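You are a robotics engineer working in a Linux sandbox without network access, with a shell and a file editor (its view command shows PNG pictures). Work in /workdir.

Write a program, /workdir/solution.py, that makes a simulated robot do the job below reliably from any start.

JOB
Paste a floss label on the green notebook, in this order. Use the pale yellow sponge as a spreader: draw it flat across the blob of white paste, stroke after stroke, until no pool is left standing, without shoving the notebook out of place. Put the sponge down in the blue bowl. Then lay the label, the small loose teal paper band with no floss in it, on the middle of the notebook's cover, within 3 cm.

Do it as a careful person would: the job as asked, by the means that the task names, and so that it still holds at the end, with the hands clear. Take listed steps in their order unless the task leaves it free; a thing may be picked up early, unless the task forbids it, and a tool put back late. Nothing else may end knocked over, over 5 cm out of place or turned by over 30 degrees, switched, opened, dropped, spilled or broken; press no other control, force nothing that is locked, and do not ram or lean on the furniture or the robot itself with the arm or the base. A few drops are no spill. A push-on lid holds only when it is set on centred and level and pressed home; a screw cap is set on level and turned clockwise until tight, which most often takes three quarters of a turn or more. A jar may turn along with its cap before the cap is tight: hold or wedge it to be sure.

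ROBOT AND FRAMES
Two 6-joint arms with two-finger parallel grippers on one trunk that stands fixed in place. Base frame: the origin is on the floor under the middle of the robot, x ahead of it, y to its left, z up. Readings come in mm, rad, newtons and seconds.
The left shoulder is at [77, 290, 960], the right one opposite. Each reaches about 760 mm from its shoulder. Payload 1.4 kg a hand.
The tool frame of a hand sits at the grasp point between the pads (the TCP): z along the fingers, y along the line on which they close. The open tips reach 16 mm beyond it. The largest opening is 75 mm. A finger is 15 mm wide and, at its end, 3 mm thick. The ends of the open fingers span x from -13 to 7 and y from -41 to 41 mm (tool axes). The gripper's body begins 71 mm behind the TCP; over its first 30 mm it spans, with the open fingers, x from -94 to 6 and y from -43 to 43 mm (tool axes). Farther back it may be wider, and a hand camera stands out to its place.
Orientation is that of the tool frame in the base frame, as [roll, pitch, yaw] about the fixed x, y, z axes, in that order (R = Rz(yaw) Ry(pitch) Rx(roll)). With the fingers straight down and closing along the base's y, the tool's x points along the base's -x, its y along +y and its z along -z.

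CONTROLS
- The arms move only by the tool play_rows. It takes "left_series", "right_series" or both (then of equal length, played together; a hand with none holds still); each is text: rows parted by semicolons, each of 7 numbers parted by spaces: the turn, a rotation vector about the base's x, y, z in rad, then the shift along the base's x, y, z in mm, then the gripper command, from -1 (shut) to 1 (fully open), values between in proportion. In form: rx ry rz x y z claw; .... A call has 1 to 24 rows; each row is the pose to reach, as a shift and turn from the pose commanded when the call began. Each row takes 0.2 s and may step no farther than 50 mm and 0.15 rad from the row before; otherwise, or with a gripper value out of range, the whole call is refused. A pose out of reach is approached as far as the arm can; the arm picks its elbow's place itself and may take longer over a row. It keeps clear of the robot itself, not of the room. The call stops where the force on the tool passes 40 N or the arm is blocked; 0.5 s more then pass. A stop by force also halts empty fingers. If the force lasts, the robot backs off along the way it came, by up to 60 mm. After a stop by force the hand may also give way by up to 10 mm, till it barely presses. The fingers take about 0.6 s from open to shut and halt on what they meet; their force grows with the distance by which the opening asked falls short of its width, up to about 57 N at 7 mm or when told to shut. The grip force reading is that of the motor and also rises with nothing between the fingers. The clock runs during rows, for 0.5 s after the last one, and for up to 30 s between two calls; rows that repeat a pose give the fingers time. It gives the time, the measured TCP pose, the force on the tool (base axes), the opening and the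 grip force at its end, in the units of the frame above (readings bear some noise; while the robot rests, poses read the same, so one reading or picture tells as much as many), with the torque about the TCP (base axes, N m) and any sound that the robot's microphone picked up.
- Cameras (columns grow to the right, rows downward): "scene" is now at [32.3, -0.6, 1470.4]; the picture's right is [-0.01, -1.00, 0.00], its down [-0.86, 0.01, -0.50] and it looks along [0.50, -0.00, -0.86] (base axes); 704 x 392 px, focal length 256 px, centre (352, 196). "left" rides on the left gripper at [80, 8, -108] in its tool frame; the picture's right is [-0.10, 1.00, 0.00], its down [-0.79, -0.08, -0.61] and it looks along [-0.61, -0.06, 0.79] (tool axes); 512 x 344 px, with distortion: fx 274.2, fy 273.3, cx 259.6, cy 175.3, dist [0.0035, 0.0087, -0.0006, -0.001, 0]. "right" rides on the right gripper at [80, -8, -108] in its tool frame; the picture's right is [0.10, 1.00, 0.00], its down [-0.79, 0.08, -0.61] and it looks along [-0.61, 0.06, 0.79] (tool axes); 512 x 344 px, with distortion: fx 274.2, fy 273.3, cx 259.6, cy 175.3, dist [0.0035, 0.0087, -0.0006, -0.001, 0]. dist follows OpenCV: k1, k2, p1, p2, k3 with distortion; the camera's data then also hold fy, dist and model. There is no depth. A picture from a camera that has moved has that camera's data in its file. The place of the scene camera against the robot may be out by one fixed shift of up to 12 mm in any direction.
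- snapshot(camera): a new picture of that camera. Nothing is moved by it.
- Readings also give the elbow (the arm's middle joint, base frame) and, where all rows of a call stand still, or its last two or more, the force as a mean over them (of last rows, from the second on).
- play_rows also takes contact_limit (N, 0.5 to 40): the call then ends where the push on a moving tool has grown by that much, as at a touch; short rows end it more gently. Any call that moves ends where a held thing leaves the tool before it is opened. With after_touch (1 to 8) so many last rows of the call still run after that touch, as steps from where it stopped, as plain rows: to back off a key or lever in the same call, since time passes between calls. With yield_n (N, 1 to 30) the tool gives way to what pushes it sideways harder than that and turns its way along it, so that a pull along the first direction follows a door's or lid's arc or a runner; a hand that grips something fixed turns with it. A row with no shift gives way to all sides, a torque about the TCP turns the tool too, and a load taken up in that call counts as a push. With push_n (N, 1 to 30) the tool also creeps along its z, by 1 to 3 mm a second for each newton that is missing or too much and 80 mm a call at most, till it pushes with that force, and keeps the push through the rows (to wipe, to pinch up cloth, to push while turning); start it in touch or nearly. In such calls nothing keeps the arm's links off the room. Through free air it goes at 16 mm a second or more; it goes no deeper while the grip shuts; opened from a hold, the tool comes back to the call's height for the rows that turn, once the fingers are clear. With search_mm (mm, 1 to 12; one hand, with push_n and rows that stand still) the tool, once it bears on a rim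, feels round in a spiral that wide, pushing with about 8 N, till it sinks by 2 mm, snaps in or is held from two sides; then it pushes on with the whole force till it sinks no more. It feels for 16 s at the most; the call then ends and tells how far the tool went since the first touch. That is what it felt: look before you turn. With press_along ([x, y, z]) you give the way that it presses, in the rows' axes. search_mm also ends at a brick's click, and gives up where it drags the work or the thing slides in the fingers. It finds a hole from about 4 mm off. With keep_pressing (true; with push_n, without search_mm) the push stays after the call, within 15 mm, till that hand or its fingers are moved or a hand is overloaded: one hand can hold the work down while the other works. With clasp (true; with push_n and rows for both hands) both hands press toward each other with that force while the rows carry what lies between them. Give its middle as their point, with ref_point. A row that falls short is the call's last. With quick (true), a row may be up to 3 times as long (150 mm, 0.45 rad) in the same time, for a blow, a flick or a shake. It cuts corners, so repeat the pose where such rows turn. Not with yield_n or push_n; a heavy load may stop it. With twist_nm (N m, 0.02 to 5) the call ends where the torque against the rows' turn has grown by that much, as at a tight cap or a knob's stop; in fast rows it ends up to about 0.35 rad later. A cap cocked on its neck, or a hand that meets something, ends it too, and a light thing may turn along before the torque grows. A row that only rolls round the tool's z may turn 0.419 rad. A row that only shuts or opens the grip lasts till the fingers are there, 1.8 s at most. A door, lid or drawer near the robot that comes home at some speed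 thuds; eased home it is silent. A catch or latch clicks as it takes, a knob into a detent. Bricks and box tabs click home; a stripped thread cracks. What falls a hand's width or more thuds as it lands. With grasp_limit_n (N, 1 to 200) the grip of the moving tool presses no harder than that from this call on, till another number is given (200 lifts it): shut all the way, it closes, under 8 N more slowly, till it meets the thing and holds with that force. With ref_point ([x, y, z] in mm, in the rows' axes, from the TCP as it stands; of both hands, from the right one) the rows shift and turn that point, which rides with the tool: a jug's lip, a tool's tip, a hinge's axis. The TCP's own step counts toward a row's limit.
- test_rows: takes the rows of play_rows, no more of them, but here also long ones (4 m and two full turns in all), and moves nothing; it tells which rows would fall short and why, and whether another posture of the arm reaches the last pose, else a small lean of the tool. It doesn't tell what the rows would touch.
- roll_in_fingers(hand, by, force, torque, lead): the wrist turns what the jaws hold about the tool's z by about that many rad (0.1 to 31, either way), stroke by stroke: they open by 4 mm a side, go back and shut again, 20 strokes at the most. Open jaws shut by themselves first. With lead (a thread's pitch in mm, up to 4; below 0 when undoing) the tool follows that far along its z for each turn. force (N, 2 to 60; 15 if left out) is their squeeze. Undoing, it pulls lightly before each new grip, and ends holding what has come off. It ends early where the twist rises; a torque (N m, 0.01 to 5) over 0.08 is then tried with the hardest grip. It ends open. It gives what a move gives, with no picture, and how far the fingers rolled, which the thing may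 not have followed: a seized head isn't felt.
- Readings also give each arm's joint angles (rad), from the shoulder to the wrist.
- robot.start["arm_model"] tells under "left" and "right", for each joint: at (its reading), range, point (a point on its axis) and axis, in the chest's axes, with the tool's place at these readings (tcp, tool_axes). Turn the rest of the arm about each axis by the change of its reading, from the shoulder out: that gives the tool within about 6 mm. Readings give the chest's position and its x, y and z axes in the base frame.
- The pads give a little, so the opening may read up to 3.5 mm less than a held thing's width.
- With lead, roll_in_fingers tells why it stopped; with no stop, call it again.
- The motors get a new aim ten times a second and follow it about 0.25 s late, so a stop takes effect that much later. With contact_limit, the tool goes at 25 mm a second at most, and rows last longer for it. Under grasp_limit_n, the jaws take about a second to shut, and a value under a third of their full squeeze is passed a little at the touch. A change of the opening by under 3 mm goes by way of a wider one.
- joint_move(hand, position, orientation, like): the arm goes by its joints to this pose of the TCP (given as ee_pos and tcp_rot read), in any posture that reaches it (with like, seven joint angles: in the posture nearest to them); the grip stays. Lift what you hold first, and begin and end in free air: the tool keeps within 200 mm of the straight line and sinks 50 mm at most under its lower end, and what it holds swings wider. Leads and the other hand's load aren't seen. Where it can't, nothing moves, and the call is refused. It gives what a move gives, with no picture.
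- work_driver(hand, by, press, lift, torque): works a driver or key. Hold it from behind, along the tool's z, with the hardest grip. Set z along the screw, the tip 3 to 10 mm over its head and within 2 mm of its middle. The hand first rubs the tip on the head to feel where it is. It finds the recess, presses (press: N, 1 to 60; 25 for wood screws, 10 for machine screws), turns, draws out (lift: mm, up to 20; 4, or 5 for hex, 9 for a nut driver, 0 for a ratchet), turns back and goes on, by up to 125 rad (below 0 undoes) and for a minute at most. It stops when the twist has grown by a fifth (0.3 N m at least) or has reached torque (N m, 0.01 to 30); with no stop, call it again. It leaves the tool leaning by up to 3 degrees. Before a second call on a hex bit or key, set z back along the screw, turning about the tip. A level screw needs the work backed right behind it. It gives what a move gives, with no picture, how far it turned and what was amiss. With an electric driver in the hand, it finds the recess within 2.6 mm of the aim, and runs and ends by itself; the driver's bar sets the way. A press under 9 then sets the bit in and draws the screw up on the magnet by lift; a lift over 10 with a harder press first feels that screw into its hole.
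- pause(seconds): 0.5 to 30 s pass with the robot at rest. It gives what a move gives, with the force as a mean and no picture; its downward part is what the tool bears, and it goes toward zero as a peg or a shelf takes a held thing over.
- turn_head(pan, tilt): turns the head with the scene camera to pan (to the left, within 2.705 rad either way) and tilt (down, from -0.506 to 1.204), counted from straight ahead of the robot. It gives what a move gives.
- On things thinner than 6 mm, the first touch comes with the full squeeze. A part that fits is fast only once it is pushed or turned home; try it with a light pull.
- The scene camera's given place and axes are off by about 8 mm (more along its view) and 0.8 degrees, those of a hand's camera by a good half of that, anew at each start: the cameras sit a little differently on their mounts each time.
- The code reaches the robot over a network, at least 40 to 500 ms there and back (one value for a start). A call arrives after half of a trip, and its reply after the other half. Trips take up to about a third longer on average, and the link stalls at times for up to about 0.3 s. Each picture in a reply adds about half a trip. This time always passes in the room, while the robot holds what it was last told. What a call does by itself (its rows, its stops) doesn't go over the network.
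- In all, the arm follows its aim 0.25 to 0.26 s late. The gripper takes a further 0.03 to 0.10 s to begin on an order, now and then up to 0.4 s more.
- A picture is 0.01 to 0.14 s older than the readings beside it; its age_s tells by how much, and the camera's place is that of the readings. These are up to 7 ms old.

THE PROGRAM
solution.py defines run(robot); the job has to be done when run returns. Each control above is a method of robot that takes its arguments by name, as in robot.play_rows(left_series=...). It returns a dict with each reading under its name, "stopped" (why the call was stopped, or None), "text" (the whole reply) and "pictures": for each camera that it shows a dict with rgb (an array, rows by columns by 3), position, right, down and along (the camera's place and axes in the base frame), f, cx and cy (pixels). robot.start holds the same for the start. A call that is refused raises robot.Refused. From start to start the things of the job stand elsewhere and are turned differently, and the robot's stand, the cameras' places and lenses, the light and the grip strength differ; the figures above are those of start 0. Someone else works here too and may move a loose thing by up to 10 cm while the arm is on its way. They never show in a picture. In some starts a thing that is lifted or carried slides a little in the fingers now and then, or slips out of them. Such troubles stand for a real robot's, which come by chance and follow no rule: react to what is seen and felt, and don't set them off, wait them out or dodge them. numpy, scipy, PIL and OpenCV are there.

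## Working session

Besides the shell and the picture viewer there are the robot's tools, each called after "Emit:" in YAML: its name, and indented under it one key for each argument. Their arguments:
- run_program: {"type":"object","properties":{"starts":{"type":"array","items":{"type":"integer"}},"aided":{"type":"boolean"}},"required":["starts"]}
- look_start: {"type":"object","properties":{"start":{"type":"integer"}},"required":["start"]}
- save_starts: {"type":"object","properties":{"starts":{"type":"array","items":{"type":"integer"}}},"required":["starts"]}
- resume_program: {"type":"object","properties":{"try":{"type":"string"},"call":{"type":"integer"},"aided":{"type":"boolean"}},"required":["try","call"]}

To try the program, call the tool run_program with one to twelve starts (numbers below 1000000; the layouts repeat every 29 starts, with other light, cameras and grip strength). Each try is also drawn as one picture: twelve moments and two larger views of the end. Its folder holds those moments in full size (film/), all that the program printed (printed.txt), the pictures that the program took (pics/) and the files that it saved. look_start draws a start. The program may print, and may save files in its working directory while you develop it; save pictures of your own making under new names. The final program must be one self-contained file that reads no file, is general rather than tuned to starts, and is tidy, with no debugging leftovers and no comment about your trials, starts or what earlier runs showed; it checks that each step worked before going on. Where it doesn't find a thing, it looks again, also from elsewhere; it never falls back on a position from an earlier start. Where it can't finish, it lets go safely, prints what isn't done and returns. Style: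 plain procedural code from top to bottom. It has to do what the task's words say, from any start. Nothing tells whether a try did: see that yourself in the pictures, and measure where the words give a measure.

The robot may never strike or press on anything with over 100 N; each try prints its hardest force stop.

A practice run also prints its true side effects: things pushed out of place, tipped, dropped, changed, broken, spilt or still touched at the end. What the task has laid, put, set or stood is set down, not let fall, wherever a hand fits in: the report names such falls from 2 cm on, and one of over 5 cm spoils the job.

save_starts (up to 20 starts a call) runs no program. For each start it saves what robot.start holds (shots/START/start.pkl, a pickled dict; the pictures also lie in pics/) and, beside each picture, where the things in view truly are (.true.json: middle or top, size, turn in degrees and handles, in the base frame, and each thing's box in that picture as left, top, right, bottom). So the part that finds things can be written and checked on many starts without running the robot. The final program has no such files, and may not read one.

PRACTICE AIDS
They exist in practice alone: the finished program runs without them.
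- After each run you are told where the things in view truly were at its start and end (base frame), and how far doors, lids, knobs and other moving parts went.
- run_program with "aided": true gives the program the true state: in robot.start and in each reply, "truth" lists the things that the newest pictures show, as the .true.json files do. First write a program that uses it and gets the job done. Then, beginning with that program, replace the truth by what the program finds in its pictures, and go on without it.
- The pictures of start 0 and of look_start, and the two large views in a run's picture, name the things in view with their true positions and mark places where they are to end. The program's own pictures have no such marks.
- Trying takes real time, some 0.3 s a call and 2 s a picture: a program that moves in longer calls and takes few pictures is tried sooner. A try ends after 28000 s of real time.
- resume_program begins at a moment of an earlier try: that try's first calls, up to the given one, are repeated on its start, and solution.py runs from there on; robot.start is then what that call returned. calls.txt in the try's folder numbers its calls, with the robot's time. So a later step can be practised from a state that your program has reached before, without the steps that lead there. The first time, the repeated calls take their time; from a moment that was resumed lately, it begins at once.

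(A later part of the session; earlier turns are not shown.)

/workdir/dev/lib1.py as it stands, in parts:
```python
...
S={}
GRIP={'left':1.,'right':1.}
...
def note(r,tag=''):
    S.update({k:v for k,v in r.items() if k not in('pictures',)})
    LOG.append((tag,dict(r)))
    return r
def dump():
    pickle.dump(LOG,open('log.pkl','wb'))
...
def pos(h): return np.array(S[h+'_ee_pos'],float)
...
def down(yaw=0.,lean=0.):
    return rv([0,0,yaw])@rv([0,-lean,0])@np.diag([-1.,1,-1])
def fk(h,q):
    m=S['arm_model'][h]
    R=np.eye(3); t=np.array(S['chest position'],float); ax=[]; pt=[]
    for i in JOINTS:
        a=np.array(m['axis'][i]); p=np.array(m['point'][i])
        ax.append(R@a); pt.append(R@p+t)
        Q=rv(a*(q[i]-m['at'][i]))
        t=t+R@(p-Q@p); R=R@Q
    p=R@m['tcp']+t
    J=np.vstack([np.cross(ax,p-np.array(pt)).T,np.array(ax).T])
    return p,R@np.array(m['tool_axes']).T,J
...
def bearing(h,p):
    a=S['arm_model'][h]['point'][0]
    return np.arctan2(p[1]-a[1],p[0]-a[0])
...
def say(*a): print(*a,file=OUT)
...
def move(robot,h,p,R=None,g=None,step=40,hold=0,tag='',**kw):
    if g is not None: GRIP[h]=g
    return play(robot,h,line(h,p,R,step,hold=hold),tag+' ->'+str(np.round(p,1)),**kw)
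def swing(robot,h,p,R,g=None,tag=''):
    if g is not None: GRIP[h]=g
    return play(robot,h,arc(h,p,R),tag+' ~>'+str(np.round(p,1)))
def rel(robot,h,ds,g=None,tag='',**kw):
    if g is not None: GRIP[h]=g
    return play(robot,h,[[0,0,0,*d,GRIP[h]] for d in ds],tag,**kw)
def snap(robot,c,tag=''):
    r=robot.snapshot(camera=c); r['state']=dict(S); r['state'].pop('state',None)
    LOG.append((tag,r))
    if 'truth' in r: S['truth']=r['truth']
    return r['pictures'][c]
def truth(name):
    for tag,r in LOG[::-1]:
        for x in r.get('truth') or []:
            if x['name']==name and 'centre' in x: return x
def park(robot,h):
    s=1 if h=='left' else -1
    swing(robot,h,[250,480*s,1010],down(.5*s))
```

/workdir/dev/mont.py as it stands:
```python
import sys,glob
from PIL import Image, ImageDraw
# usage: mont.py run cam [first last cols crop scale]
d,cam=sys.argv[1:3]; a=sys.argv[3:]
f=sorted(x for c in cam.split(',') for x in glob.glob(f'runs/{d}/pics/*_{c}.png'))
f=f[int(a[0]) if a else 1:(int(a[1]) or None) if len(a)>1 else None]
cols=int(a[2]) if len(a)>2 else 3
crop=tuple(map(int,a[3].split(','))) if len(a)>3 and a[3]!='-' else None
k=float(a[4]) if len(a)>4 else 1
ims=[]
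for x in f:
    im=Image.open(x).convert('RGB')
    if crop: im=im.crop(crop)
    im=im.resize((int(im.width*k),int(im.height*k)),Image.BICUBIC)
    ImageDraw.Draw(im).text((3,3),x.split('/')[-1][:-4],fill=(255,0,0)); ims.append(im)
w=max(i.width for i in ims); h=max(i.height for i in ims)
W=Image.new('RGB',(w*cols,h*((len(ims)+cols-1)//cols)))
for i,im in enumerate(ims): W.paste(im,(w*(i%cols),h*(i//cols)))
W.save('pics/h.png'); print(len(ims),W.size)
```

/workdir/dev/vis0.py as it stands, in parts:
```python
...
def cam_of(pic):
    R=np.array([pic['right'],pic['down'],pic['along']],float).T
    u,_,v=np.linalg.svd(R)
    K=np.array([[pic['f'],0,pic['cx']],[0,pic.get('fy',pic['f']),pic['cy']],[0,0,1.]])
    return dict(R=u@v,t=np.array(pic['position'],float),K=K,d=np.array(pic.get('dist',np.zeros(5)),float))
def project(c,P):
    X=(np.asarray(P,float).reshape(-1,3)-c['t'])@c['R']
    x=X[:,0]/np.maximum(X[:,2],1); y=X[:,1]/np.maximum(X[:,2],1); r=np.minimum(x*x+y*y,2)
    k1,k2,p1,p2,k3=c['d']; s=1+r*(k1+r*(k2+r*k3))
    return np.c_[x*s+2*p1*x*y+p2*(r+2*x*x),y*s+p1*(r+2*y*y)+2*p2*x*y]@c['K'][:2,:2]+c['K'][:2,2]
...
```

```bash
cd /workdir; d=$(ls runs|tail -1); echo $d; cat runs/$d/out.txt; python3 dev/mont.py $d right 3 0 4 60,0,460,260; tail -5 runs/$d/calls.txt
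```

```text
007_start1
 ~>[ 250  480 1010] t 2.8 left [249.9, 478.5, 1010.3] [ 0.2  0.  28.6] F [-2.8, -4.2, -3.2] T [0.06, 0.0, 0.02] gap 74.9 0.0 None
 ~>[ 250 -480 1010] t 5.2 right [249.1, -480.5, 1006.6] [ -0.    0.4 -28.9] F [-0.7, 1.7, -3.1] T [-0.08, -0.03, -0.04] gap 75.1 0.1 None
lean 24.000000000000004 yaw -12.439562018846518
 ~>[ 420.3 -200.4  884. ] t 9.1 right [420.7, -198.5, 891.8] [  0.4 -24.7 -12.2] F [-3.2, -1.6, 1.3] T [0.04, 0.11, 0.14] gap 75.1 0.1 None
 ->[ 420.3 -200.4  799. ] t 10.2 right [421.5, -199.0, 798.7] [ -0.  -24.3 -12.2] F [-0.1, 0.0, 3.4] T [-0.02, 0.12, 0.03] gap 75.1 0.1 None
touch t 14.1 right [422.5, -198.7, 773.6] [  0.1 -24.3 -12.2] F [0.3, -0.1, 0.1] T [-0.01, -0.03, 0.02] gap 75.1 0.0 stopped in row 17 (right hand): the force on the tool changed by as much as was asked; the commanded pose now lies on the row's line, as far along as the tool got
 ->[ 420.3 -200.4  783.6] t 14.9 right [419.1, -200.5, 779.8] [ -0.2 -23.8 -12.3] F [-0.2, 0.9, -3.5] T [0.02, -0.08, 0.08] gap 75.1 0.1 None
 ->[ 420.3 -200.4  783.6] t 15.7 right [417.1, -201.1, 781.7] [ -0.5 -23.3 -12.1] F [-0.1, 0.1, -1.5] T [0.03, -0.04, 0.01] gap 75.1 0.1 None
grip t 16.9 right [418.4, -201.9, 783.7] [ -0.3 -23.6 -12.3] F [1.1, 0.3, 0.6] T [0.03, 0.03, -0.06] gap 35.3 3.7 stopped in row 2 (right hand): the held thing left the tool; the commanded pose is now the measured one
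   sponge [433.0, -203.0, 775.0] [770.0, 773.0, 772.0, 770.0] 790.0 nb [497.0, 63.0, 766.0] -97.0
lift t 18.7 right [417.0, -202.6, 848.7] [ -0.5 -23.  -12.2] F [1.8, 1.0, -1.4] T [-0.02, -0.03, -0.01] gap 32.5 4.1 None
   sponge [431.0, -204.0, 839.0] [842.0, 832.0, 837.0, 834.0] 854.0 nb [497.0, 63.0, 766.0] -97.0
 ~>[519.7  16.9 846. ] t 20.8 right [521.6, 14.8, 856.2] [  0.4 -25.2  38.8] F [-10.1, -6.4, -1.5] T [0.03, -0.02, -0.06] gap 32.5 4.8 None
   sponge [534.0, 28.0, 846.0] [842.0, 841.0, 842.0, 843.0] 860.0 nb [497.0, 63.0, 766.0] -97.0
 ->[519.7  16.9 821. ] t 21.6 right [522.8, 16.9, 823.5] [  0.2 -24.3  39.6] F [-8.5, -5.3, 2.0] T [-0.08, 0.06, -0.03] gap 32.5 4.2 None
   sponge [535.0, 29.0, 813.0] [809.0, 808.0, 810.0, 805.0] 828.0 nb [497.0, 63.0, 766.0] -97.0
dn t 22.7 right [521.9, 16.6, 818.4] [  0.2 -24.1  39.6] F [-4.7, -4.0, -0.5] T [-0.01, 0.06, -0.03] gap 32.5 3.8 None
   sponge [534.0, 29.0, 807.0] [803.0, 802.0, 805.0, 800.0] 822.0 nb [497.0, 63.0, 766.0] -97.0
dn t 23.8 right [523.1, 17.6, 816.1] [  0.2 -24.4  39.7] F [-0.4, -0.6, 1.3] T [-0.03, 0.05, -0.06] gap 32.5 4.0 None
   sponge [536.0, 30.0, 805.0] [801.0, 800.0, 802.0, 797.0] 820.0 nb [497.0, 63.0, 766.0] -97.0
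dn t 24.8 right [523.4, 17.7, 813.9] [  0.2 -24.5  39.7] F [-0.1, 0.4, 0.9] T [0.01, 0.05, -0.04] gap 32.5 4.1 None
   sponge [536.0, 30.0, 803.0] [799.0, 798.0, 800.0, 795.0] 818.0 nb [497.0, 63.0, 766.0] -97.0
dn t 25.9 right [523.8, 18.2, 809.9] [  0.2 -24.5  39.7] F [0.2, -0.8, 1.8] T [-0.05, 0.06, -0.05] gap 32.5 3.9 None
   sponge [536.0, 30.0, 799.0] [795.0, 794.0, 796.0, 791.0] 814.0 nb [497.0, 63.0, 766.0] -97.0
dn t 26.9 right [522.6, 17.5, 804.7] [  0.2 -24.3  39.7] F [0.7, -0.6, 1.0] T [-0.03, 0.03, -0.06] gap 32.5 4.4 None
   sponge [535.0, 30.0, 794.0] [790.0, 789.0, 791.0, 786.0] 808.0 nb [497.0, 63.0, 766.0] -97.0
dn t 27.9 right [521.5, 16.9, 798.9] [  0.2 -23.8  39.7] F [-8.8, -6.6, 0.7] T [-0.02, 0.06, 0.0] gap 32.5 4.4 None
   sponge [534.0, 29.0, 788.0] [784.0, 791.0, 786.0, 781.0] 803.0 nb [497.0, 63.0, 766.0] -97.0
dn t 29.0 right [522.4, 17.7, 798.2] [  0.2 -24.1  39.7] F [-2.2, -3.1, 1.6] T [-0.01, 0.03, 0.03] gap 32.5 4.8 None
   sponge [535.0, 29.0, 788.0] [783.0, 791.0, 780.0, 786.0] 802.0 nb [497.0, 63.0, 766.0] -97.0
dn t 30.1 right [522.9, 18.3, 796.8] [  0.2 -24.3  39.7] F [0.4, -0.1, 3.2] T [-0.01, 0.05, -0.02] gap 32.5 4.6 None
   sponge [535.0, 30.0, 787.0] [783.0, 791.0, 780.0, 785.0] 802.0 nb [497.0, 63.0, 766.0] -97.0
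stroke t 32.8 right [467.1, 94.4, 796.7] [ -0.9 -25.6  40.3] F [-4.3, -5.9, 2.6] T [0.0, -0.06, 0.1] gap 32.5 5.1 None
   sponge [480.0, 106.0, 787.0] [784.0, 791.0, 782.0, 780.0] 802.0 nb [497.0, 63.0, 766.0] -97.0
stroke t 35.4 right [519.4, 34.5, 794.1] [  1.6 -25.8  40.3] F [-6.8, -3.3, 1.3] T [0.08, -0.08, -0.08] gap 32.2 4.3 None
   sponge [528.0, 52.0, 787.0] [791.0, 784.0, 779.0, 790.0] 802.0 nb [497.0, 63.0, 766.0] -97.0
stroke t 38.1 right [466.3, 95.4, 796.7] [ -0.8 -25.6  40.3] F [-5.9, -6.5, 1.7] T [0.04, -0.08, 0.03] gap 32.5 4.8 None
   sponge [480.0, 107.0, 787.0] [784.0, 791.0, 783.0, 780.0] 802.0 nb [497.0, 63.0, 766.0] -97.0
stroke t 40.7 right [519.7, 32.4, 794.4] [  1.4 -25.8  40.3] F [-9.6, -4.4, 2.9] T [0.08, -0.09, -0.09] gap 32.5 4.5 None
   sponge [529.0, 49.0, 787.0] [791.0, 784.0, 779.0, 790.0] 802.0 nb [497.0, 63.0, 766.0] -97.0
lift t 42.0 right [514.8, 19.1, 810.5] [  0.9 -22.1  39.9] F [-6.6, -3.8, -2.5] T [0.08, -0.02, -0.02] gap 32.2 4.3 None
back t 43.1 right [461.5, -25.7, 850.5] [  0.6 -22.8  40. ] F [7.0, 5.4, -0.2] T [0.02, 0.05, -0.02] gap 32.2 4.7 None
   sponge [472.0, -11.0, 839.0] [833.0, 841.0, 832.0, 837.0] 854.0 nb [497.0, 63.0, 766.0] -97.0
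15 (1600, 1040)
41 40.8 s snapshot
42 42.0 s play_rows
43 43.1 s play_rows
44 43.2 s snapshot
45 43.3 s snapshot
```

View /workdir/pics/h.png

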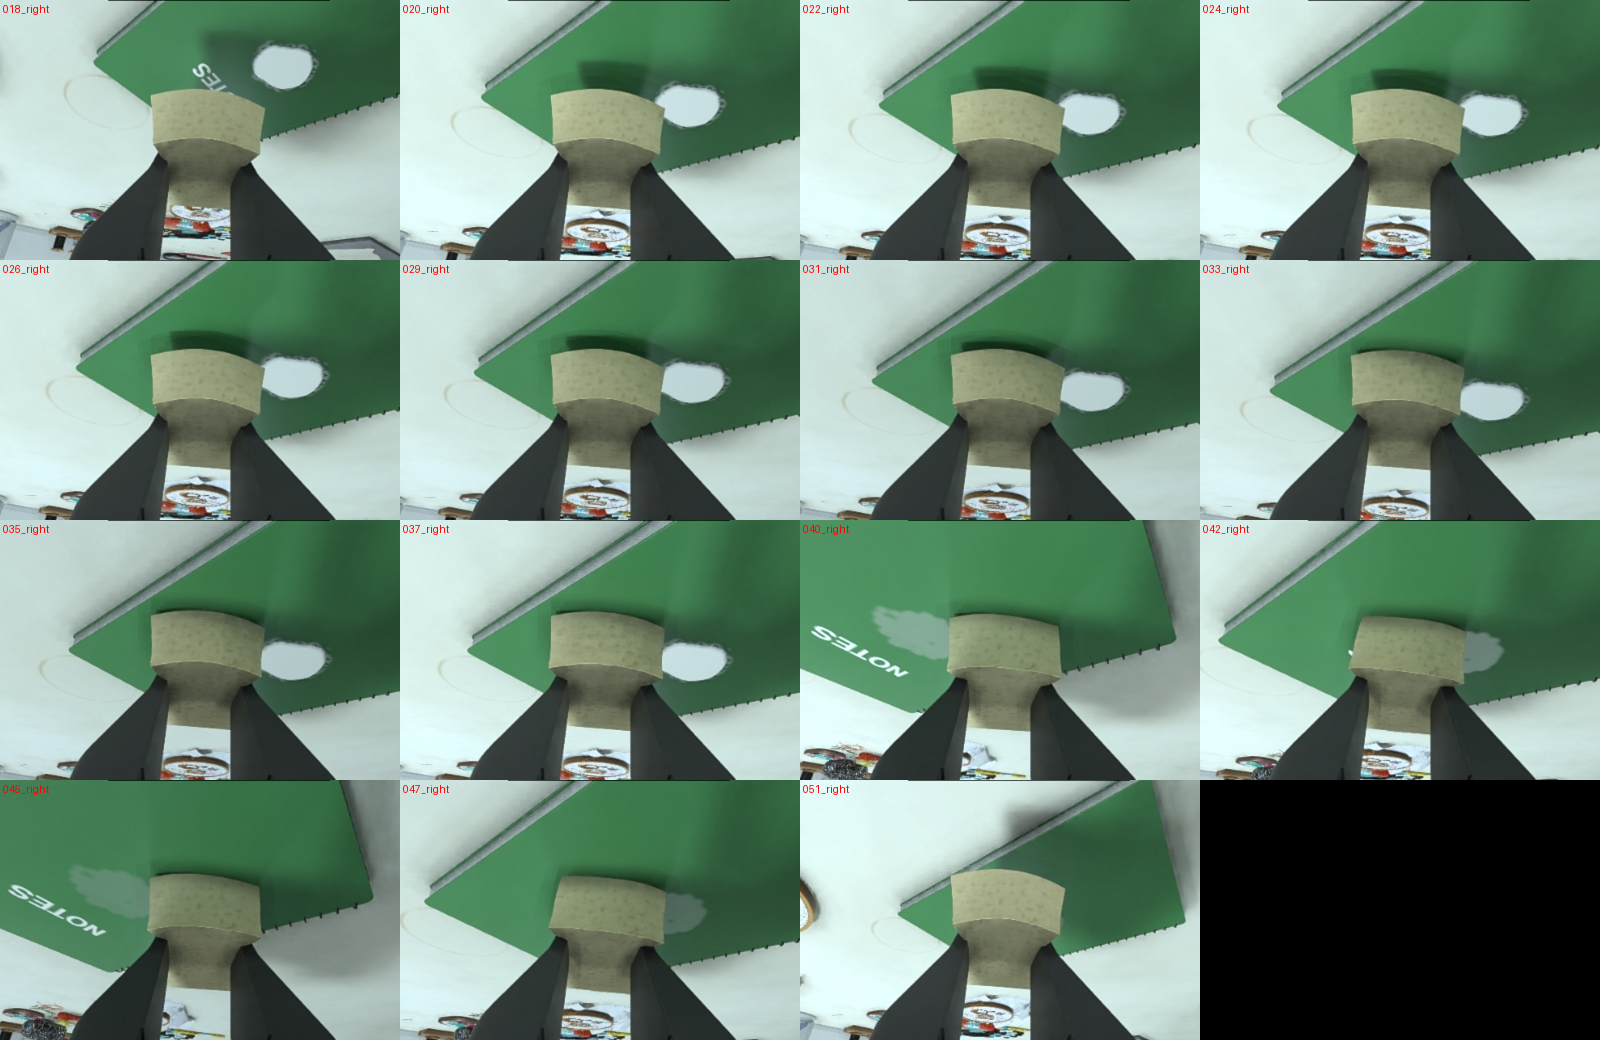

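```bash
cd /workdir; ls runs/007_start1/film; python3 -c "
from PIL import Image
import glob
W=Image.new('RGB',(1400,900))
f=sorted(glob.glob('runs/007_start1/pics/*_scene.png'))
W.paste(Image.open(f[1]).crop((270,130,410,220)).resize((700,450),Image.BICUBIC),(0,0))
W.paste(Image.open(f[-1]).crop((270,130,410,220)).resize((700,450),Image.BICUBIC),(700,0))
W.paste(Image.open('runs/007_start1/pics/040_right.png').crop((100,40,380,220)).resize((700,450),Image.BICUBIC),(0,450))
W.paste(Image.open('runs/007_start1/pics/045_right.png').crop((100,40,380,220)).resize((700,450),Image.BICUBIC),(700,450))
W.save('pics/h.png')
"
```

```text
00_0s.png
01_5s.png
02_6s.png
03_14s.png
04_21s.png
05_26s.png
06_26s.png
07_33s.png
08_38s.png
09_43s.png
10_43s.png
11_43s.png
```

View /workdir/pics/h.png

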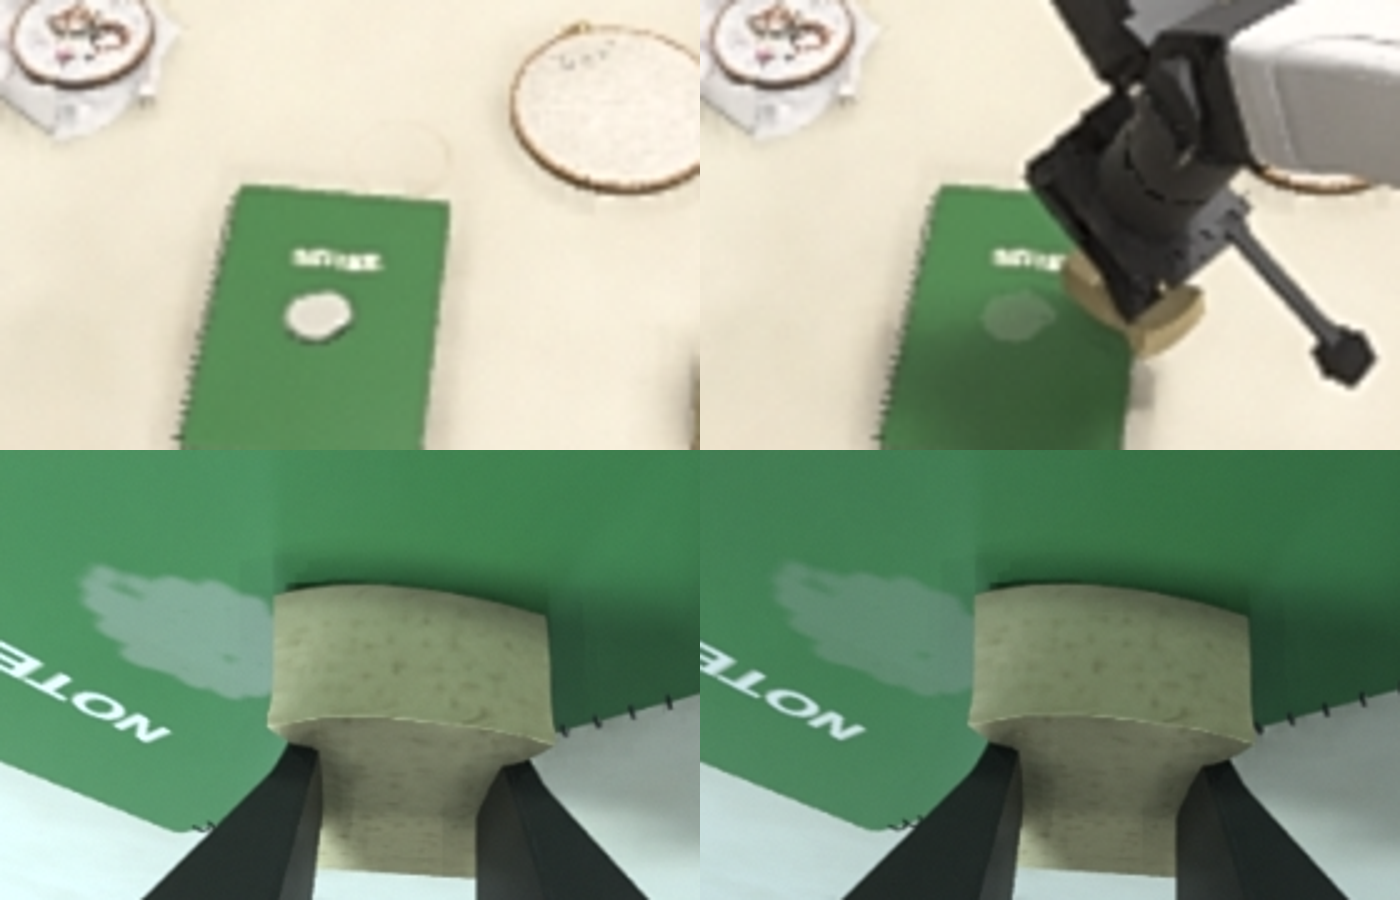

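```bash
cd /workdir; cat > dev/t3.py <<'E'
import sys,pickle; sys.path.insert(0,'dev')
from vis0 import *
np.set_printoptions(suppress=True,linewidth=200,precision=1)
for h in ['left','right']:
    rows=[];obs=[]
    for s in range(29):
        d=pickle.load(open(f'shots/{s}/start.pkl','rb')); pic=d['pictures'][h]; c=cam_of(pic)
        R=Rot.from_euler('xyz',d[h+'_tcp_rot']).as_matrix(); p=np.array(d[h+'_ee_pos'])
        g=pic['rgb'].max(2).astype(float)
        pred=project(c,p+np.array([[0,-39,16],[0,39,16]])@R.T)
        T=[]
        for u,v in pred:
            u=int(u);v=int(v)
            m=g[v-25:v+45,u-30:u+30]<70
            m=ndi.binary_opening(m,np.ones((2,2)))
            lab,n=ndi.label(m); k=np.argmax(np.bincount(lab[-1][lab[-1]>0])); ys,xs=np.nonzero(lab==k)
            top=ys<=ys.min()+1
            T.append([xs[top].mean()+u-30,ys.min()+v-25])
        T=np.array(T)
        rows.append((T-pred).ravel())
        if s<6: print(h,s,(c['t']-p)@R,pic['f'],pic['cx'],pic['cy'],(T-pred).ravel())
    rows=np.array(rows); print('med',np.median(rows,0),'sd',rows.std(0),'width',np.median(rows[:,2]-rows[:,0]),(rows[:,2]-rows[:,0]).std()); print(rows.T)
E
python3 dev/t3.py; python3 -c "
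from PIL import Image
W=Image.new('RGB',(1500,500))
W.paste(Image.open('runs/006_start1/pics/014_right.png').crop((150,100,250,200)).resize((500,500),Image.BICUBIC),(0,0))
W.paste(Image.open('runs/004_start4/pics/054_left.png').crop((210,120,310,220)).resize((500,500),Image.BICUBIC),(500,0))
W.paste(Image.open('shots/7/pics/000_scene.png').crop((330,30,530,230)).resize((500,500),Image.BICUBIC),(1000,0))
W.paste(Image.open('shots/7/pics/000_scene.png').crop((440,50,560,170)).resize((500,500),Image.BICUBIC),(1000,0))
W.save('pics/h.png')
"
```

```text
left 0 [  80.3    8.5 -107.8] 274.2 259.6 175.3 [ -3.7 -13.7   0.5 -13.9]
left 1 [  80.1    6.9 -107.7] 274.2 259.6 175.3 [-13.1  -4.4 -17.5  -2.5]
left 2 [  79.5    8.4 -107.7] 274.2 259.6 175.3 [10.3  8.8 14.4  8.7]
left 3 [  80.3    7.2 -107.7] 274.2 259.6 175.3 [ 3.3 -3.9 14.3 -5.2]
left 4 [  80.3    7.6 -107.8] 274.2 259.6 175.3 [-4.1 -5.1  2.1 -6.1]
left 5 [  79.6    8.5 -107.9] 274.2 259.6 175.3 [ -1.8 -20.1   3.  -22.3]
med [-1.8 -7.2  2.1 -7.4] sd [8.5 5.7 8.2 5.7] width 5.0214625833299635 5.570357370280726
[[ -3.7 -13.1  10.3   3.3  -4.1  -1.8   2.4  -4.8  -5.5  24.1  -8.2 -10.1   5.6   5.3  -5.8  -1.3   3.   -3.9  -0.8  -9.9   7.2  -1.7  -1.5  -0.3  -4.1  -4.2 -19.3 -19.6   4.1]
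 [-13.7  -4.4   8.8  -3.9  -5.1 -20.1  -8.1  -7.2  -5.9 -14.7  -7.9 -14.7  -5.8  -5.  -13.   -7.3  -2.1  -6.  -10.2  -7.6  -6.  -17.8  -8.9  -7.4  -1.4  -3.1  -2.9  -5.1 -16.3]
 [  0.5 -17.5  14.4  14.3   2.1   3.    3.2   0.4   1.9  13.6   1.6   6.3   9.8  12.4  -2.3  -3.5  10.5  11.5   7.3  -4.9   1.6   1.5  -1.4   2.8   2.    4.6 -16.3 -13.2  11.8]
 [-13.9  -2.5   8.7  -5.2  -6.1 -22.3  -8.2  -7.3  -7.1  -8.8  -9.1 -13.5  -5.9  -4.1 -16.2  -7.4  -3.4  -8.2 -10.5  -9.8  -6.2 -16.8  -8.9  -7.5  -2.5  -3.3  -4.1  -6.3 -16.4]]
right 0 [  80.1   -7.5 -107.6] 274.2 259.6 175.3 [-15.3   3.8  -7.1   4.8]
right 1 [  80.3   -9.1 -107.7] 274.2 259.6 175.3 [ -2.6 -13.    5.7 -13. ]
right 2 [  79.4   -6.9 -107.5] 274.2 259.6 175.3 [ -1.9 -11.6  -0.2  -9.8]
right 3 [  80.1   -8.8 -107.8] 274.2 259.6 175.3 [ -0.5 -12.8  14.  -10.8]
right 4 [  80.5   -8.  -107.8] 274.2 259.6 175.3 [-5.9 -8.8 -2.1 -7.3]
right 5 [  79.4   -6.8 -107.7] 274.2 259.6 175.3 [  6.3 -12.4   6.9 -12.8]
med [ -2.5 -12.4   3.1 -11. ] sd [5.8 6.4 6.1 6.1] width 4.461796179502471 5.824195656439885
[[-15.3  -2.6  -1.9  -0.5  -5.9   6.3   7.4   0.5   5.   -8.3  -4.9   1.1  -0.4  -2.5   1.   -3.8   6.2  -6.5  -7.6  -6.1   8.5   3.1 -10.3  -3.7  -7.7  -5.4  -9.1   1.6   4. ]
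 [  3.8 -13.  -11.6 -12.8  -8.8 -12.4  -5.  -12.9 -13.7 -24.4  -3.   -1.1   3.1  -8.  -13.9  -7.  -19.1 -17.   -5.1 -14.3  -1.9 -10.5 -14.4 -12.3 -15.5 -13.6 -18.5 -12.9  -7.7]
 [ -7.1   5.7  -0.2  14.   -2.1   6.9   2.8   0.6   0.9   4.1  -2.7   8.2   3.1  -8.8  15.4  10.7   4.    8.1  -0.4  -1.2  11.8   6.4  -5.8   3.4   0.2  -4.6   2.2  12.3   5.6]
 [  4.8 -13.   -9.8 -10.8  -7.3 -12.8  -7.1 -12.8 -13.8 -20.4  -1.9   0.3   0.1  -8.9 -11.   -5.1 -20.  -14.9  -5.  -14.5  -2.2 -10.4 -14.1 -12.2 -14.3 -12.6 -19.4 -12.   -6.5]]
```

View /workdir/pics/h.png

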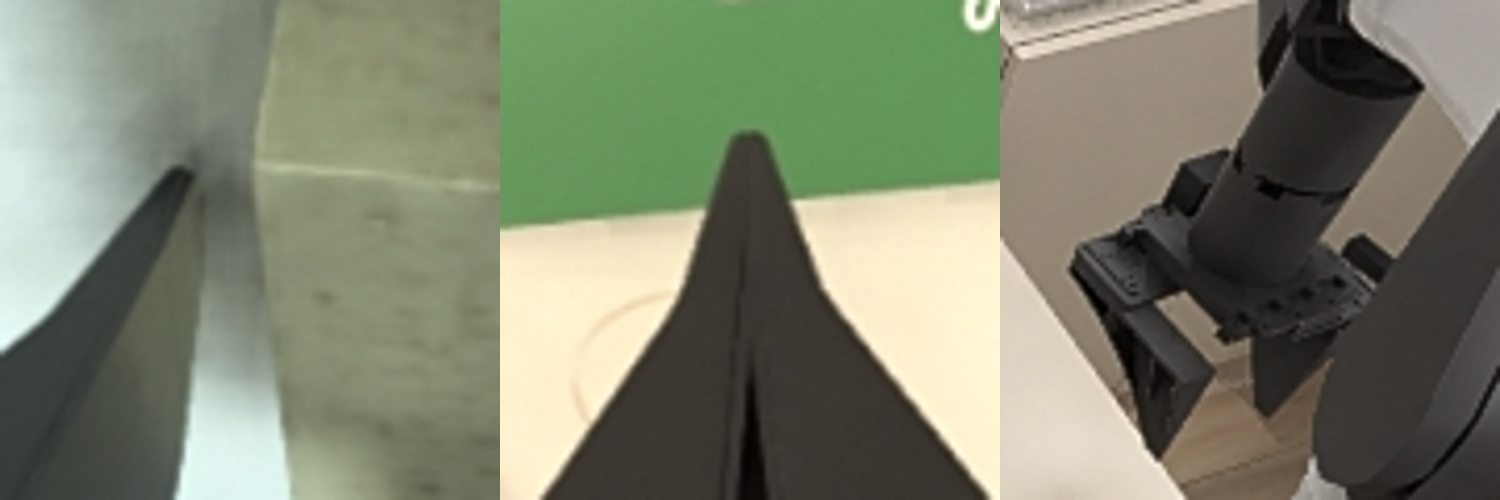

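```bash
cd /workdir; sed -n 28,38p runs/007_start1/calls.txt; python3 - <<'E'
import pickle
d=pickle.load(open('shots/1/start.pkl','rb'))
open('dev/am1.py','w').write('AM='+repr(d['arm_model'])+'\n')
E
cat > dev/e4.py <<'E'
def tr(robot,c='left'):
    snap(robot,c); t=truth('dabbing sponge'); n=truth('pattern notebook')
    say('   sponge',t['centre'],t['top_z'],'nb',n['centre'],n['yaw'])
def run(robot):
    note(robot.start,'start'); S['arm_model']=AM; GRIP['right']=32/37.5-1
    note(robot.pause(seconds=.5))
    h='right'; nb=np.array([497,63,766.])
    bn=bearing(h,nb)
    u=np.array([np.cos(bn),np.sin(bn),0]); v=np.array([-u[1],u[0],0])
    c=nb-16*u
    swing(robot,'left',[425,215,870],down(-.95,.3)); tr(robot)
    move(robot,h,c-52*v+[0,0,50],None)
    rel(robot,h,[(0,0,-2*i) for i in range(1,24)],contact_limit=3,tag='touch'); tr(robot)
    rel(robot,h,[(0,0,-1),(0,0,-3)],tag='dn')
    def to(s,dz=0):
        d=c+s*v-pos(h); d[2]=dz
        n=int(np.ceil(np.linalg.norm(d)/10))
        rel(robot,h,[d*i/n for i in range(1,n+1)],tag='to%d'%s)
    to(-22); to(-60); tr(robot)
    to(0); to(-60); tr(robot)
    for k in range(5):
        to(45); to(-60); tr(robot)
    for k in range(5):
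        rel(robot,h,[(0,0,-3),(0,0,-6)],tag='dn')
        to(45); to(-60); tr(robot)
    snap(robot,'right')
    dump()
E
cat dev/lib1.py dev/am1.py dev/e4.py > solution.py
```

```text
28 27.9 s play_rows
29 28.0 s snapshot
30 29.0 s play_rows
31 29.1 s snapshot
32 30.1 s play_rows
33 30.2 s snapshot
34 32.8 s play_rows
35 32.8 s snapshot
36 35.4 s play_rows
37 35.5 s snapshot
38 38.1 s play_rows
```

Emit:
resume_program:
  try: "007_start1"
  call: 16
  aided: true

```text
start 1: the program ran to its end; ended at 93 s after 49 calls; force stops 0; side effects: sponge is still touched; picture: runs/008_start1/film.png
truly, at the start (base frame, mm): dabbing sponge middle [432.0, -203.0, 774.0]; water bowl top [514.0, -400.0, 765.0], turned -155.0 degrees; empty skein band middle [432.0, 453.0, 763.0], turned 115.0 degrees; pattern notebook middle [497.0, 63.0, 766.0], turned -97.0 degrees; water bowl middle [514.0, -400.0, 788.0], turned -155.0 degrees; floss cone middle [665.0, -320.0, 824.0], turned -90.0 degrees
truly, at the end (base frame, mm): dabbing sponge middle [512.0, 52.0, 787.0]; empty skein band middle [432.0, 453.0, 763.0], turned 115.0 degrees; pattern notebook middle [497.0, 63.0, 766.0], turned -97.0 degrees; practice hoop middle [690.0, -148.0, 765.0], turned -70.0 degrees; linen cloth middle [736.0, 284.0, 764.0]; parked thread middle [739.0, 287.0, 773.0]; tiger embroidery hoop middle [764.0, 251.0, 767.0], turned -90.0 degrees; floss cone middle [665.0, -320.0, 824.0], turned -90.0 degrees; thread offcut middle [875.0, 163.0, 761.0]; floss bobbin middle [850.0, -150.0, 763.0], turned -65.0 degrees; flame floss skein middle [856.0, 259.0, 768.0], turned -90.0 degrees; butter floss skein middle [792.0, 404.0, 766.0], turned -90.0 degrees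; floss bobbin middle [855.0, -205.0, 763.0], turned -105.0 degrees; thread offcut middle [912.0, 167.0, 763.0]; water bowl middle [514.0, -400.0, 788.0], turned -155.0 degrees; floss skein middle [870.0, 272.0, 768.0], turned -90.0 degrees
truly, parts that move: winder crank turns from 0 (shut) to 360 (open) degrees: 0 at the start, 0 to 0 on the way, 0 at the end; hoop thumb screw turns from -360 (shut) to 360 (open) degrees: -0 at the start, -0 to -0 on the way, -0 at the end
```

```bash
cd /workdir; d=$(ls runs|tail -1); echo $d; cut -c1-170 runs/$d/out.txt; python3 dev/mont.py $d left 1 0 4 110,20,410,220 1.3
```

```text
008_start1
 ~>[425 215 870] t 24.7 left [426.8, 215.9, 873.2] [  0.6 -17.5 -54.1] F [0.6, 0.6, 0.8] T [0.02, 0.1, 0.07] gap 74.9 0.0 None
   sponge [533.0, 28.0, 810.0] 825.0 nb [497.0, 63.0, 766.0] -97.0
 ->[517.9  12.8 816. ] t 25.6 right [518.3, 13.7, 814.9] [ -0.4 -23.4  39.5] F [1.6, 0.4, 0.8] T [0.02, 0.04, -0.03] gap 31.8 4.0 None
touch t 26.5 right [517.8, 14.0, 814.0] [ -0.4 -23.4  39.5] F [1.8, 1.3, -1.1] T [0.02, -0.01, 0.04] gap 31.8 4.5 stopped in row 2 (right hand): the force on the tool cha
   sponge [531.0, 27.0, 801.0] 816.0 nb [497.0, 63.0, 766.0] -97.0
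dn t 27.5 right [517.7, 13.9, 813.3] [ -0.4 -23.4  39.7] F [3.4, 1.2, 1.0] T [-0.04, 0.03, -0.03] gap 31.8 4.3 None
to-22 t 28.7 right [497.2, 34.0, 807.2] [ -0.4 -22.6  40.4] F [0.9, 0.0, -0.6] T [0.03, 0.01, 0.04] gap 31.8 4.7 None
to-60 t 30.0 right [523.4, 10.9, 816.2] [ -0.8 -23.7  40.1] F [-9.0, -6.1, -1.6] T [0.02, -0.07, -0.09] gap 31.8 4.4 None
   sponge [535.0, 27.0, 804.0] 819.0 nb [497.0, 63.0, 766.0] -97.0
to0 t 32.0 right [483.6, 48.6, 804.1] [ -0.4 -22.1  40.4] F [-0.6, -0.6, -0.7] T [-0.01, 0.03, 0.1] gap 31.8 3.8 None
to-60 t 33.8 right [522.5, 9.8, 814.2] [ -0.7 -23.4  40.1] F [-8.4, -5.1, -1.2] T [0.02, -0.07, -0.06] gap 31.8 4.0 None
   sponge [534.0, 26.0, 802.0] 817.0 nb [497.0, 63.0, 766.0] -97.0
to45 t 36.6 right [458.2, 86.1, 814.0] [ -0.3 -23.3  40.3] F [-7.7, -9.3, 0.4] T [0.08, -0.04, 0.05] gap 31.8 3.9 None
to-60 t 39.4 right [519.5, 8.5, 809.5] [ -0.7 -22.9  40. ] F [-4.6, -5.1, -0.5] T [0.02, -0.06, -0.04] gap 31.8 3.7 None
   sponge [532.0, 24.0, 797.0] 812.0 nb [497.0, 63.0, 766.0] -97.0
to45 t 42.2 right [459.4, 87.0, 815.6] [ -0.3 -23.5  40.4] F [-5.3, -5.6, -0.1] T [0.03, -0.03, 0.04] gap 31.8 3.4 None
to-60 t 45.0 right [519.2, 5.8, 806.2] [ -0.6 -22.5  40. ] F [-2.0, -0.7, -0.3] T [-0.03, -0.02, -0.07] gap 31.8 4.0 None
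   sponge [531.0, 21.0, 793.0] 808.0 nb [497.0, 63.0, 766.0] -97.0
to45 t 47.8 right [460.6, 88.1, 817.6] [ -0.3 -23.8  40.3] F [-4.5, -5.6, 0.0] T [0.04, 0.0, 0.06] gap 31.8 3.6 None
to-60 t 50.5 right [518.6, 5.8, 806.0] [ -0.6 -22.3  40. ] F [-6.7, -4.6, -0.7] T [-0.02, -0.04, -0.08] gap 31.8 4.1 None
   sponge [530.0, 22.0, 793.0] 808.0 nb [497.0, 63.0, 766.0] -97.0
to45 t 53.4 right [460.4, 87.8, 816.5] [ -0.3 -23.8  40.4] F [-5.7, -6.2, -0.9] T [0.04, -0.04, 0.03] gap 31.8 5.1 None
to-60 t 56.2 right [517.5, 6.5, 806.0] [ -0.6 -22.3  40. ] F [0.7, 0.7, -0.8] T [-0.06, -0.01, -0.05] gap 31.8 4.0 None
   sponge [529.0, 22.0, 792.0] 808.0 nb [497.0, 63.0, 766.0] -97.0
to45 t 59.0 right [462.2, 88.1, 817.1] [ -0.3 -23.9  40.3] F [-5.9, -5.6, -0.2] T [0.04, -0.04, 0.06] gap 31.8 4.1 None
to-60 t 61.8 right [516.2, 5.5, 803.7] [ -0.6 -22.   40. ] F [2.7, 1.3, -1.3] T [-0.04, 0.04, -0.08] gap 31.8 4.5 None
   sponge [528.0, 21.0, 790.0] 806.0 nb [497.0, 63.0, 766.0] -97.0
dn t 63.0 right [518.4, 6.9, 803.6] [ -0.7 -22.7  40. ] F [3.7, 3.2, 0.7] T [-0.12, 0.06, -0.06] gap 31.8 3.9 None
to45 t 65.8 right [458.7, 86.8, 810.4] [ -0.3 -23.7  40.4] F [-5.9, -6.1, 0.2] T [0.06, -0.02, 0.08] gap 31.8 4.8 None
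to-60 t 68.5 right [519.2, 4.9, 802.7] [ -0.7 -22.6  40.1] F [-4.4, -2.6, -1.4] T [-0.01, -0.02, -0.07] gap 31.8 3.6 None
   sponge [531.0, 21.0, 790.0] 805.0 nb [497.0, 63.0, 766.0] -97.0
dn t 69.6 right [520.6, 7.0, 803.2] [ -0.8 -23.2  40.2] F [2.7, 0.9, 0.7] T [-0.05, 0.06, -0.03] gap 31.8 3.8 None
to45 t 72.3 right [459.3, 86.1, 804.5] [ -0.3 -23.7  40.3] F [-6.0, -6.5, -0.5] T [0.01, -0.02, 0.04] gap 31.8 4.4 None
to-60 t 75.1 right [517.7, 11.8, 799.2] [ -0.  -23.3  40.1] F [-2.1, -0.3, 0.2] T [0.02, -0.02, -0.05] gap 32.0 4.6 None
   sponge [529.0, 29.0, 788.0] 802.0 nb [497.0, 63.0, 766.0] -97.0
dn t 76.2 right [518.4, 12.2, 799.0] [ -0.  -23.4  40.1] F [-7.6, -3.5, 1.6] T [0.07, 0.02, -0.06] gap 32.0 4.3 None
to45 t 78.7 right [464.2, 81.2, 800.5] [ -1.3 -24.2  40.5] F [-5.1, -4.3, 0.7] T [0.01, -0.11, 0.02] gap 32.0 4.3 None
to-60 t 81.3 right [515.9, 19.5, 796.9] [  0.6 -24.4  40.2] F [-5.4, -2.4, 0.0] T [0.03, -0.08, -0.05] gap 32.2 4.2 None
   sponge [526.0, 38.0, 787.0] 802.0 nb [497.0, 63.0, 766.0] -97.0
dn t 82.4 right [516.9, 19.0, 796.9] [  0.5 -24.6  40.2] F [2.6, 3.4, 2.1] T [-0.01, 0.04, -0.09] gap 32.2 4.4 None
to45 t 84.9 right [472.7, 71.4, 795.2] [ -2.6 -25.2  40.2] F [4.3, 0.1, 2.1] T [0.01, 0.01, 0.07] gap 32.2 4.9 None
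to-60 t 87.3 right [505.7, 28.1, 795.0] [  1.2 -25.3  40.3] F [1.7, 2.9, 1.2] T [0.05, -0.06, -0.07] gap 32.2 4.9 None
   sponge [516.0, 47.0, 787.0] 803.0 nb [497.0, 63.0, 766.0] -97.0
dn t 88.3 right [506.3, 28.2, 794.2] [  1.2 -25.5  40.3] F [2.8, 4.1, 3.7] T [-0.02, 0.0, -0.06] gap 32.2 4.9 None
to45 t 90.5 right [475.0, 65.2, 793.8] [ -2.8 -25.9  40.1] F [-1.8, -6.1, 2.3] T [0.04, -0.03, 0.07] gap 32.2 4.3 None
to-60 t 92.7 right [502.6, 32.1, 793.4] [  1.7 -26.   40.3] F [0.9, 3.9, 2.0] T [0.06, -0.02, -0.04] gap 32.2 5.1 None
   sponge [512.0, 52.0, 787.0] 803.0 nb [497.0, 63.0, 766.0] -97.0
13 (1560, 1040)
```

View /workdir/pics/h.png

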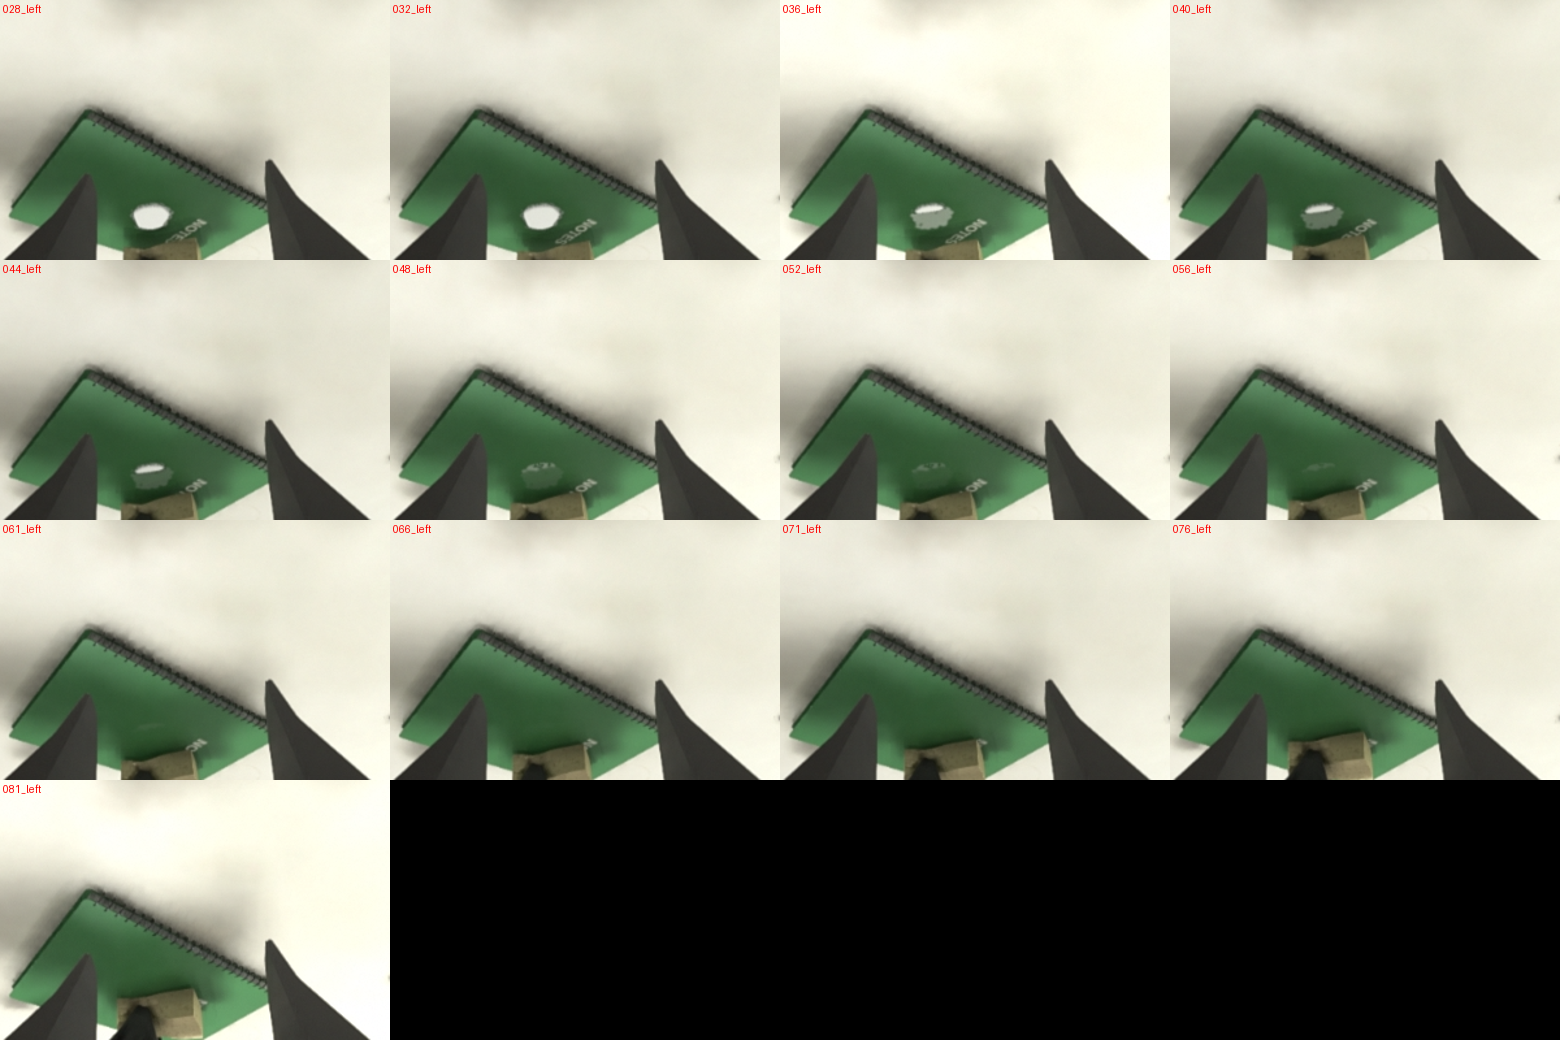

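```bash
cd /workdir; python3 - <<'E'
import pickle,numpy as np
L=pickle.load(open('runs/005_start0/log.pkl','rb'))
last=None
for tag,r in L:
    for x in r.get('truth') or []:
        if x['name']=='pattern notebook' and x['centre']!=last:
            last=x['centre']; st=r.get('state',r); print(tag,st['t'],last,st['right_ee_pos'],st['left_ee_pos'])
print([ (r['t'],r['right_ee_pos']) for t,r in L if 't' in r][:8])
E
cat > dev/e5.py <<'E'
def tr(robot,c='left'):
    snap(robot,c); t=truth('empty skein band')
    say('   label',t['centre'],t['yaw'],t['tilt'],t['size'])
def lower(robot,h,xy):
    zs=[pos(h)[2]]
    for i in range(16):
        d=np.r_[.5*(xy-pos(h)[:2]),-5]
        rel(robot,h,[d/2,d],tag='dn'); zs.append(pos(h)[2])
        if len(zs)>3 and zs[-3]-zs[-1]<2.5: break
def run(robot):
    note(robot.start,'start')
    park(robot,'left'); park(robot,'right')
    note(robot.turn_head(pan=0,tilt=1.0),'head')
    snap(robot,'scene','scene')
    h='left'
    nb=np.array(truth('pattern notebook')['centre'])
    for k,(off,w) in enumerate([(0,15),(90,24)]):
        t=truth('empty skein band'); p=np.array(t['centre']); b=bearing(h,p)
        yaw=b+(np.radians(t['yaw']+off)-b+np.pi/2)%np.pi-np.pi/2
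        R=down(yaw,.3)
        swing(robot,h,p+[0,0,14]-110*R[:,2],R,g=.3); tr(robot)
        move(robot,h,p+[0,0,14]-30*R[:,2],R); tr(robot)
        lower(robot,h,p[:2]); tr(robot)
        rel(robot,h,[(0,0,3),(0,0,6)])
        rel(robot,h,[(0,0,0)]*3,g=-1,tag='grip',grasp_limit_n=6); tr(robot)
        rel(robot,h,[(0,0,10),(0,0,25),(0,0,40)],tag='lift'); tr(robot)
        q=p[:2] if k==0 else nb[:2]
        if k: swing(robot,h,[*q,820],down(bearing(h,q),.3)); tr(robot)
        lower(robot,h,q); tr(robot)
        rel(robot,h,[(0,0,0)]*3,g=.2,tag='open'); tr(robot)
        rel(robot,h,[(0,0,10),(0,0,25),(0,0,50)],tag='lift'); tr(robot)
    snap(robot,'scene')
    dump()
E
cat dev/lib1.py dev/e5.py > solution.py
```

```text
start 0.0 [540.0, 50.0, 766.0] [251.6, -475.6, 1008.0] [305.2, 132.3, 972.7]
 ~>[417.  -13.8 851.7] 36.7 [464.0, 78.0, 766.0] [417.1, -14.1, 844.0] [248.4, 480.0, 1005.9]
[(0.0, [251.6, -475.6, 1008.0]), (2.6, [251.8, -475.5, 1008.0]), (4.3, [249.0, -478.7, 1010.1]), (5.7, [249.1, -478.8, 1010.2]), (10.0, [427.7, -78.7, 928.1]), (12.3, [494.5, 31.9, 895.8]), (14.3, [412.3, -2.5, 913.6]), (18.0, [450.2, 80.3, 877.6])]
```

Emit:
run_program:
  starts: [1]
  aided: true

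```text
start 1: the program ran to its end; ended at 71 s after 74 calls; force stops 0; side effects: none; picture: runs/009_start1/film.png
truly, at the start (base frame, mm): dabbing sponge middle [432.0, -203.0, 774.0]; water bowl top [514.0, -400.0, 765.0], turned -155.0 degrees; empty skein band middle [432.0, 453.0, 763.0], turned 115.0 degrees; pattern notebook middle [497.0, 63.0, 766.0], turned -97.0 degrees; water bowl middle [514.0, -400.0, 788.0], turned -155.0 degrees; floss cone middle [665.0, -320.0, 824.0], turned -90.0 degrees
truly, at the end (base frame, mm): dabbing sponge middle [432.0, -203.0, 774.0]; water bowl top [514.0, -400.0, 765.0], turned -155.0 degrees; pattern notebook middle [497.0, 62.0, 766.0], turned -97.0 degrees; practice hoop middle [690.0, -148.0, 765.0], turned -70.0 degrees; tiger embroidery hoop middle [764.0, 251.0, 767.0], turned -90.0 degrees; linen cloth middle [736.0, 284.0, 764.0]; parked thread middle [794.0, 217.0, 770.0]; parked thread middle [795.0, 231.0, 772.0]; water bowl middle [514.0, -400.0, 788.0], turned -155.0 degrees; thread offcut middle [864.0, 158.0, 762.0]; thread offcut middle [869.0, 160.0, 762.0]; thread offcut middle [875.0, 163.0, 761.0]; flame floss skein middle [856.0, 259.0, 768.0], turned -90.0 degrees; floss bobbin middle [850.0, -150.0, 763.0], turned -65.0 degrees; floss cone middle [665.0, -320.0, 824.0], turned -90.0 degrees; floss skein middle [870.0, 272.0, 768.0], turned -90.0 degrees
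truly, parts that move: winder crank turns from 0 (shut) to 360 (open) degrees: 0 at the start, 0 to 0 on the way, 0 at the end; hoop thumb screw turns from -360 (shut) to 360 (open) degrees: -0 at the start, -0 to -0 on the way, -0 at the end
```

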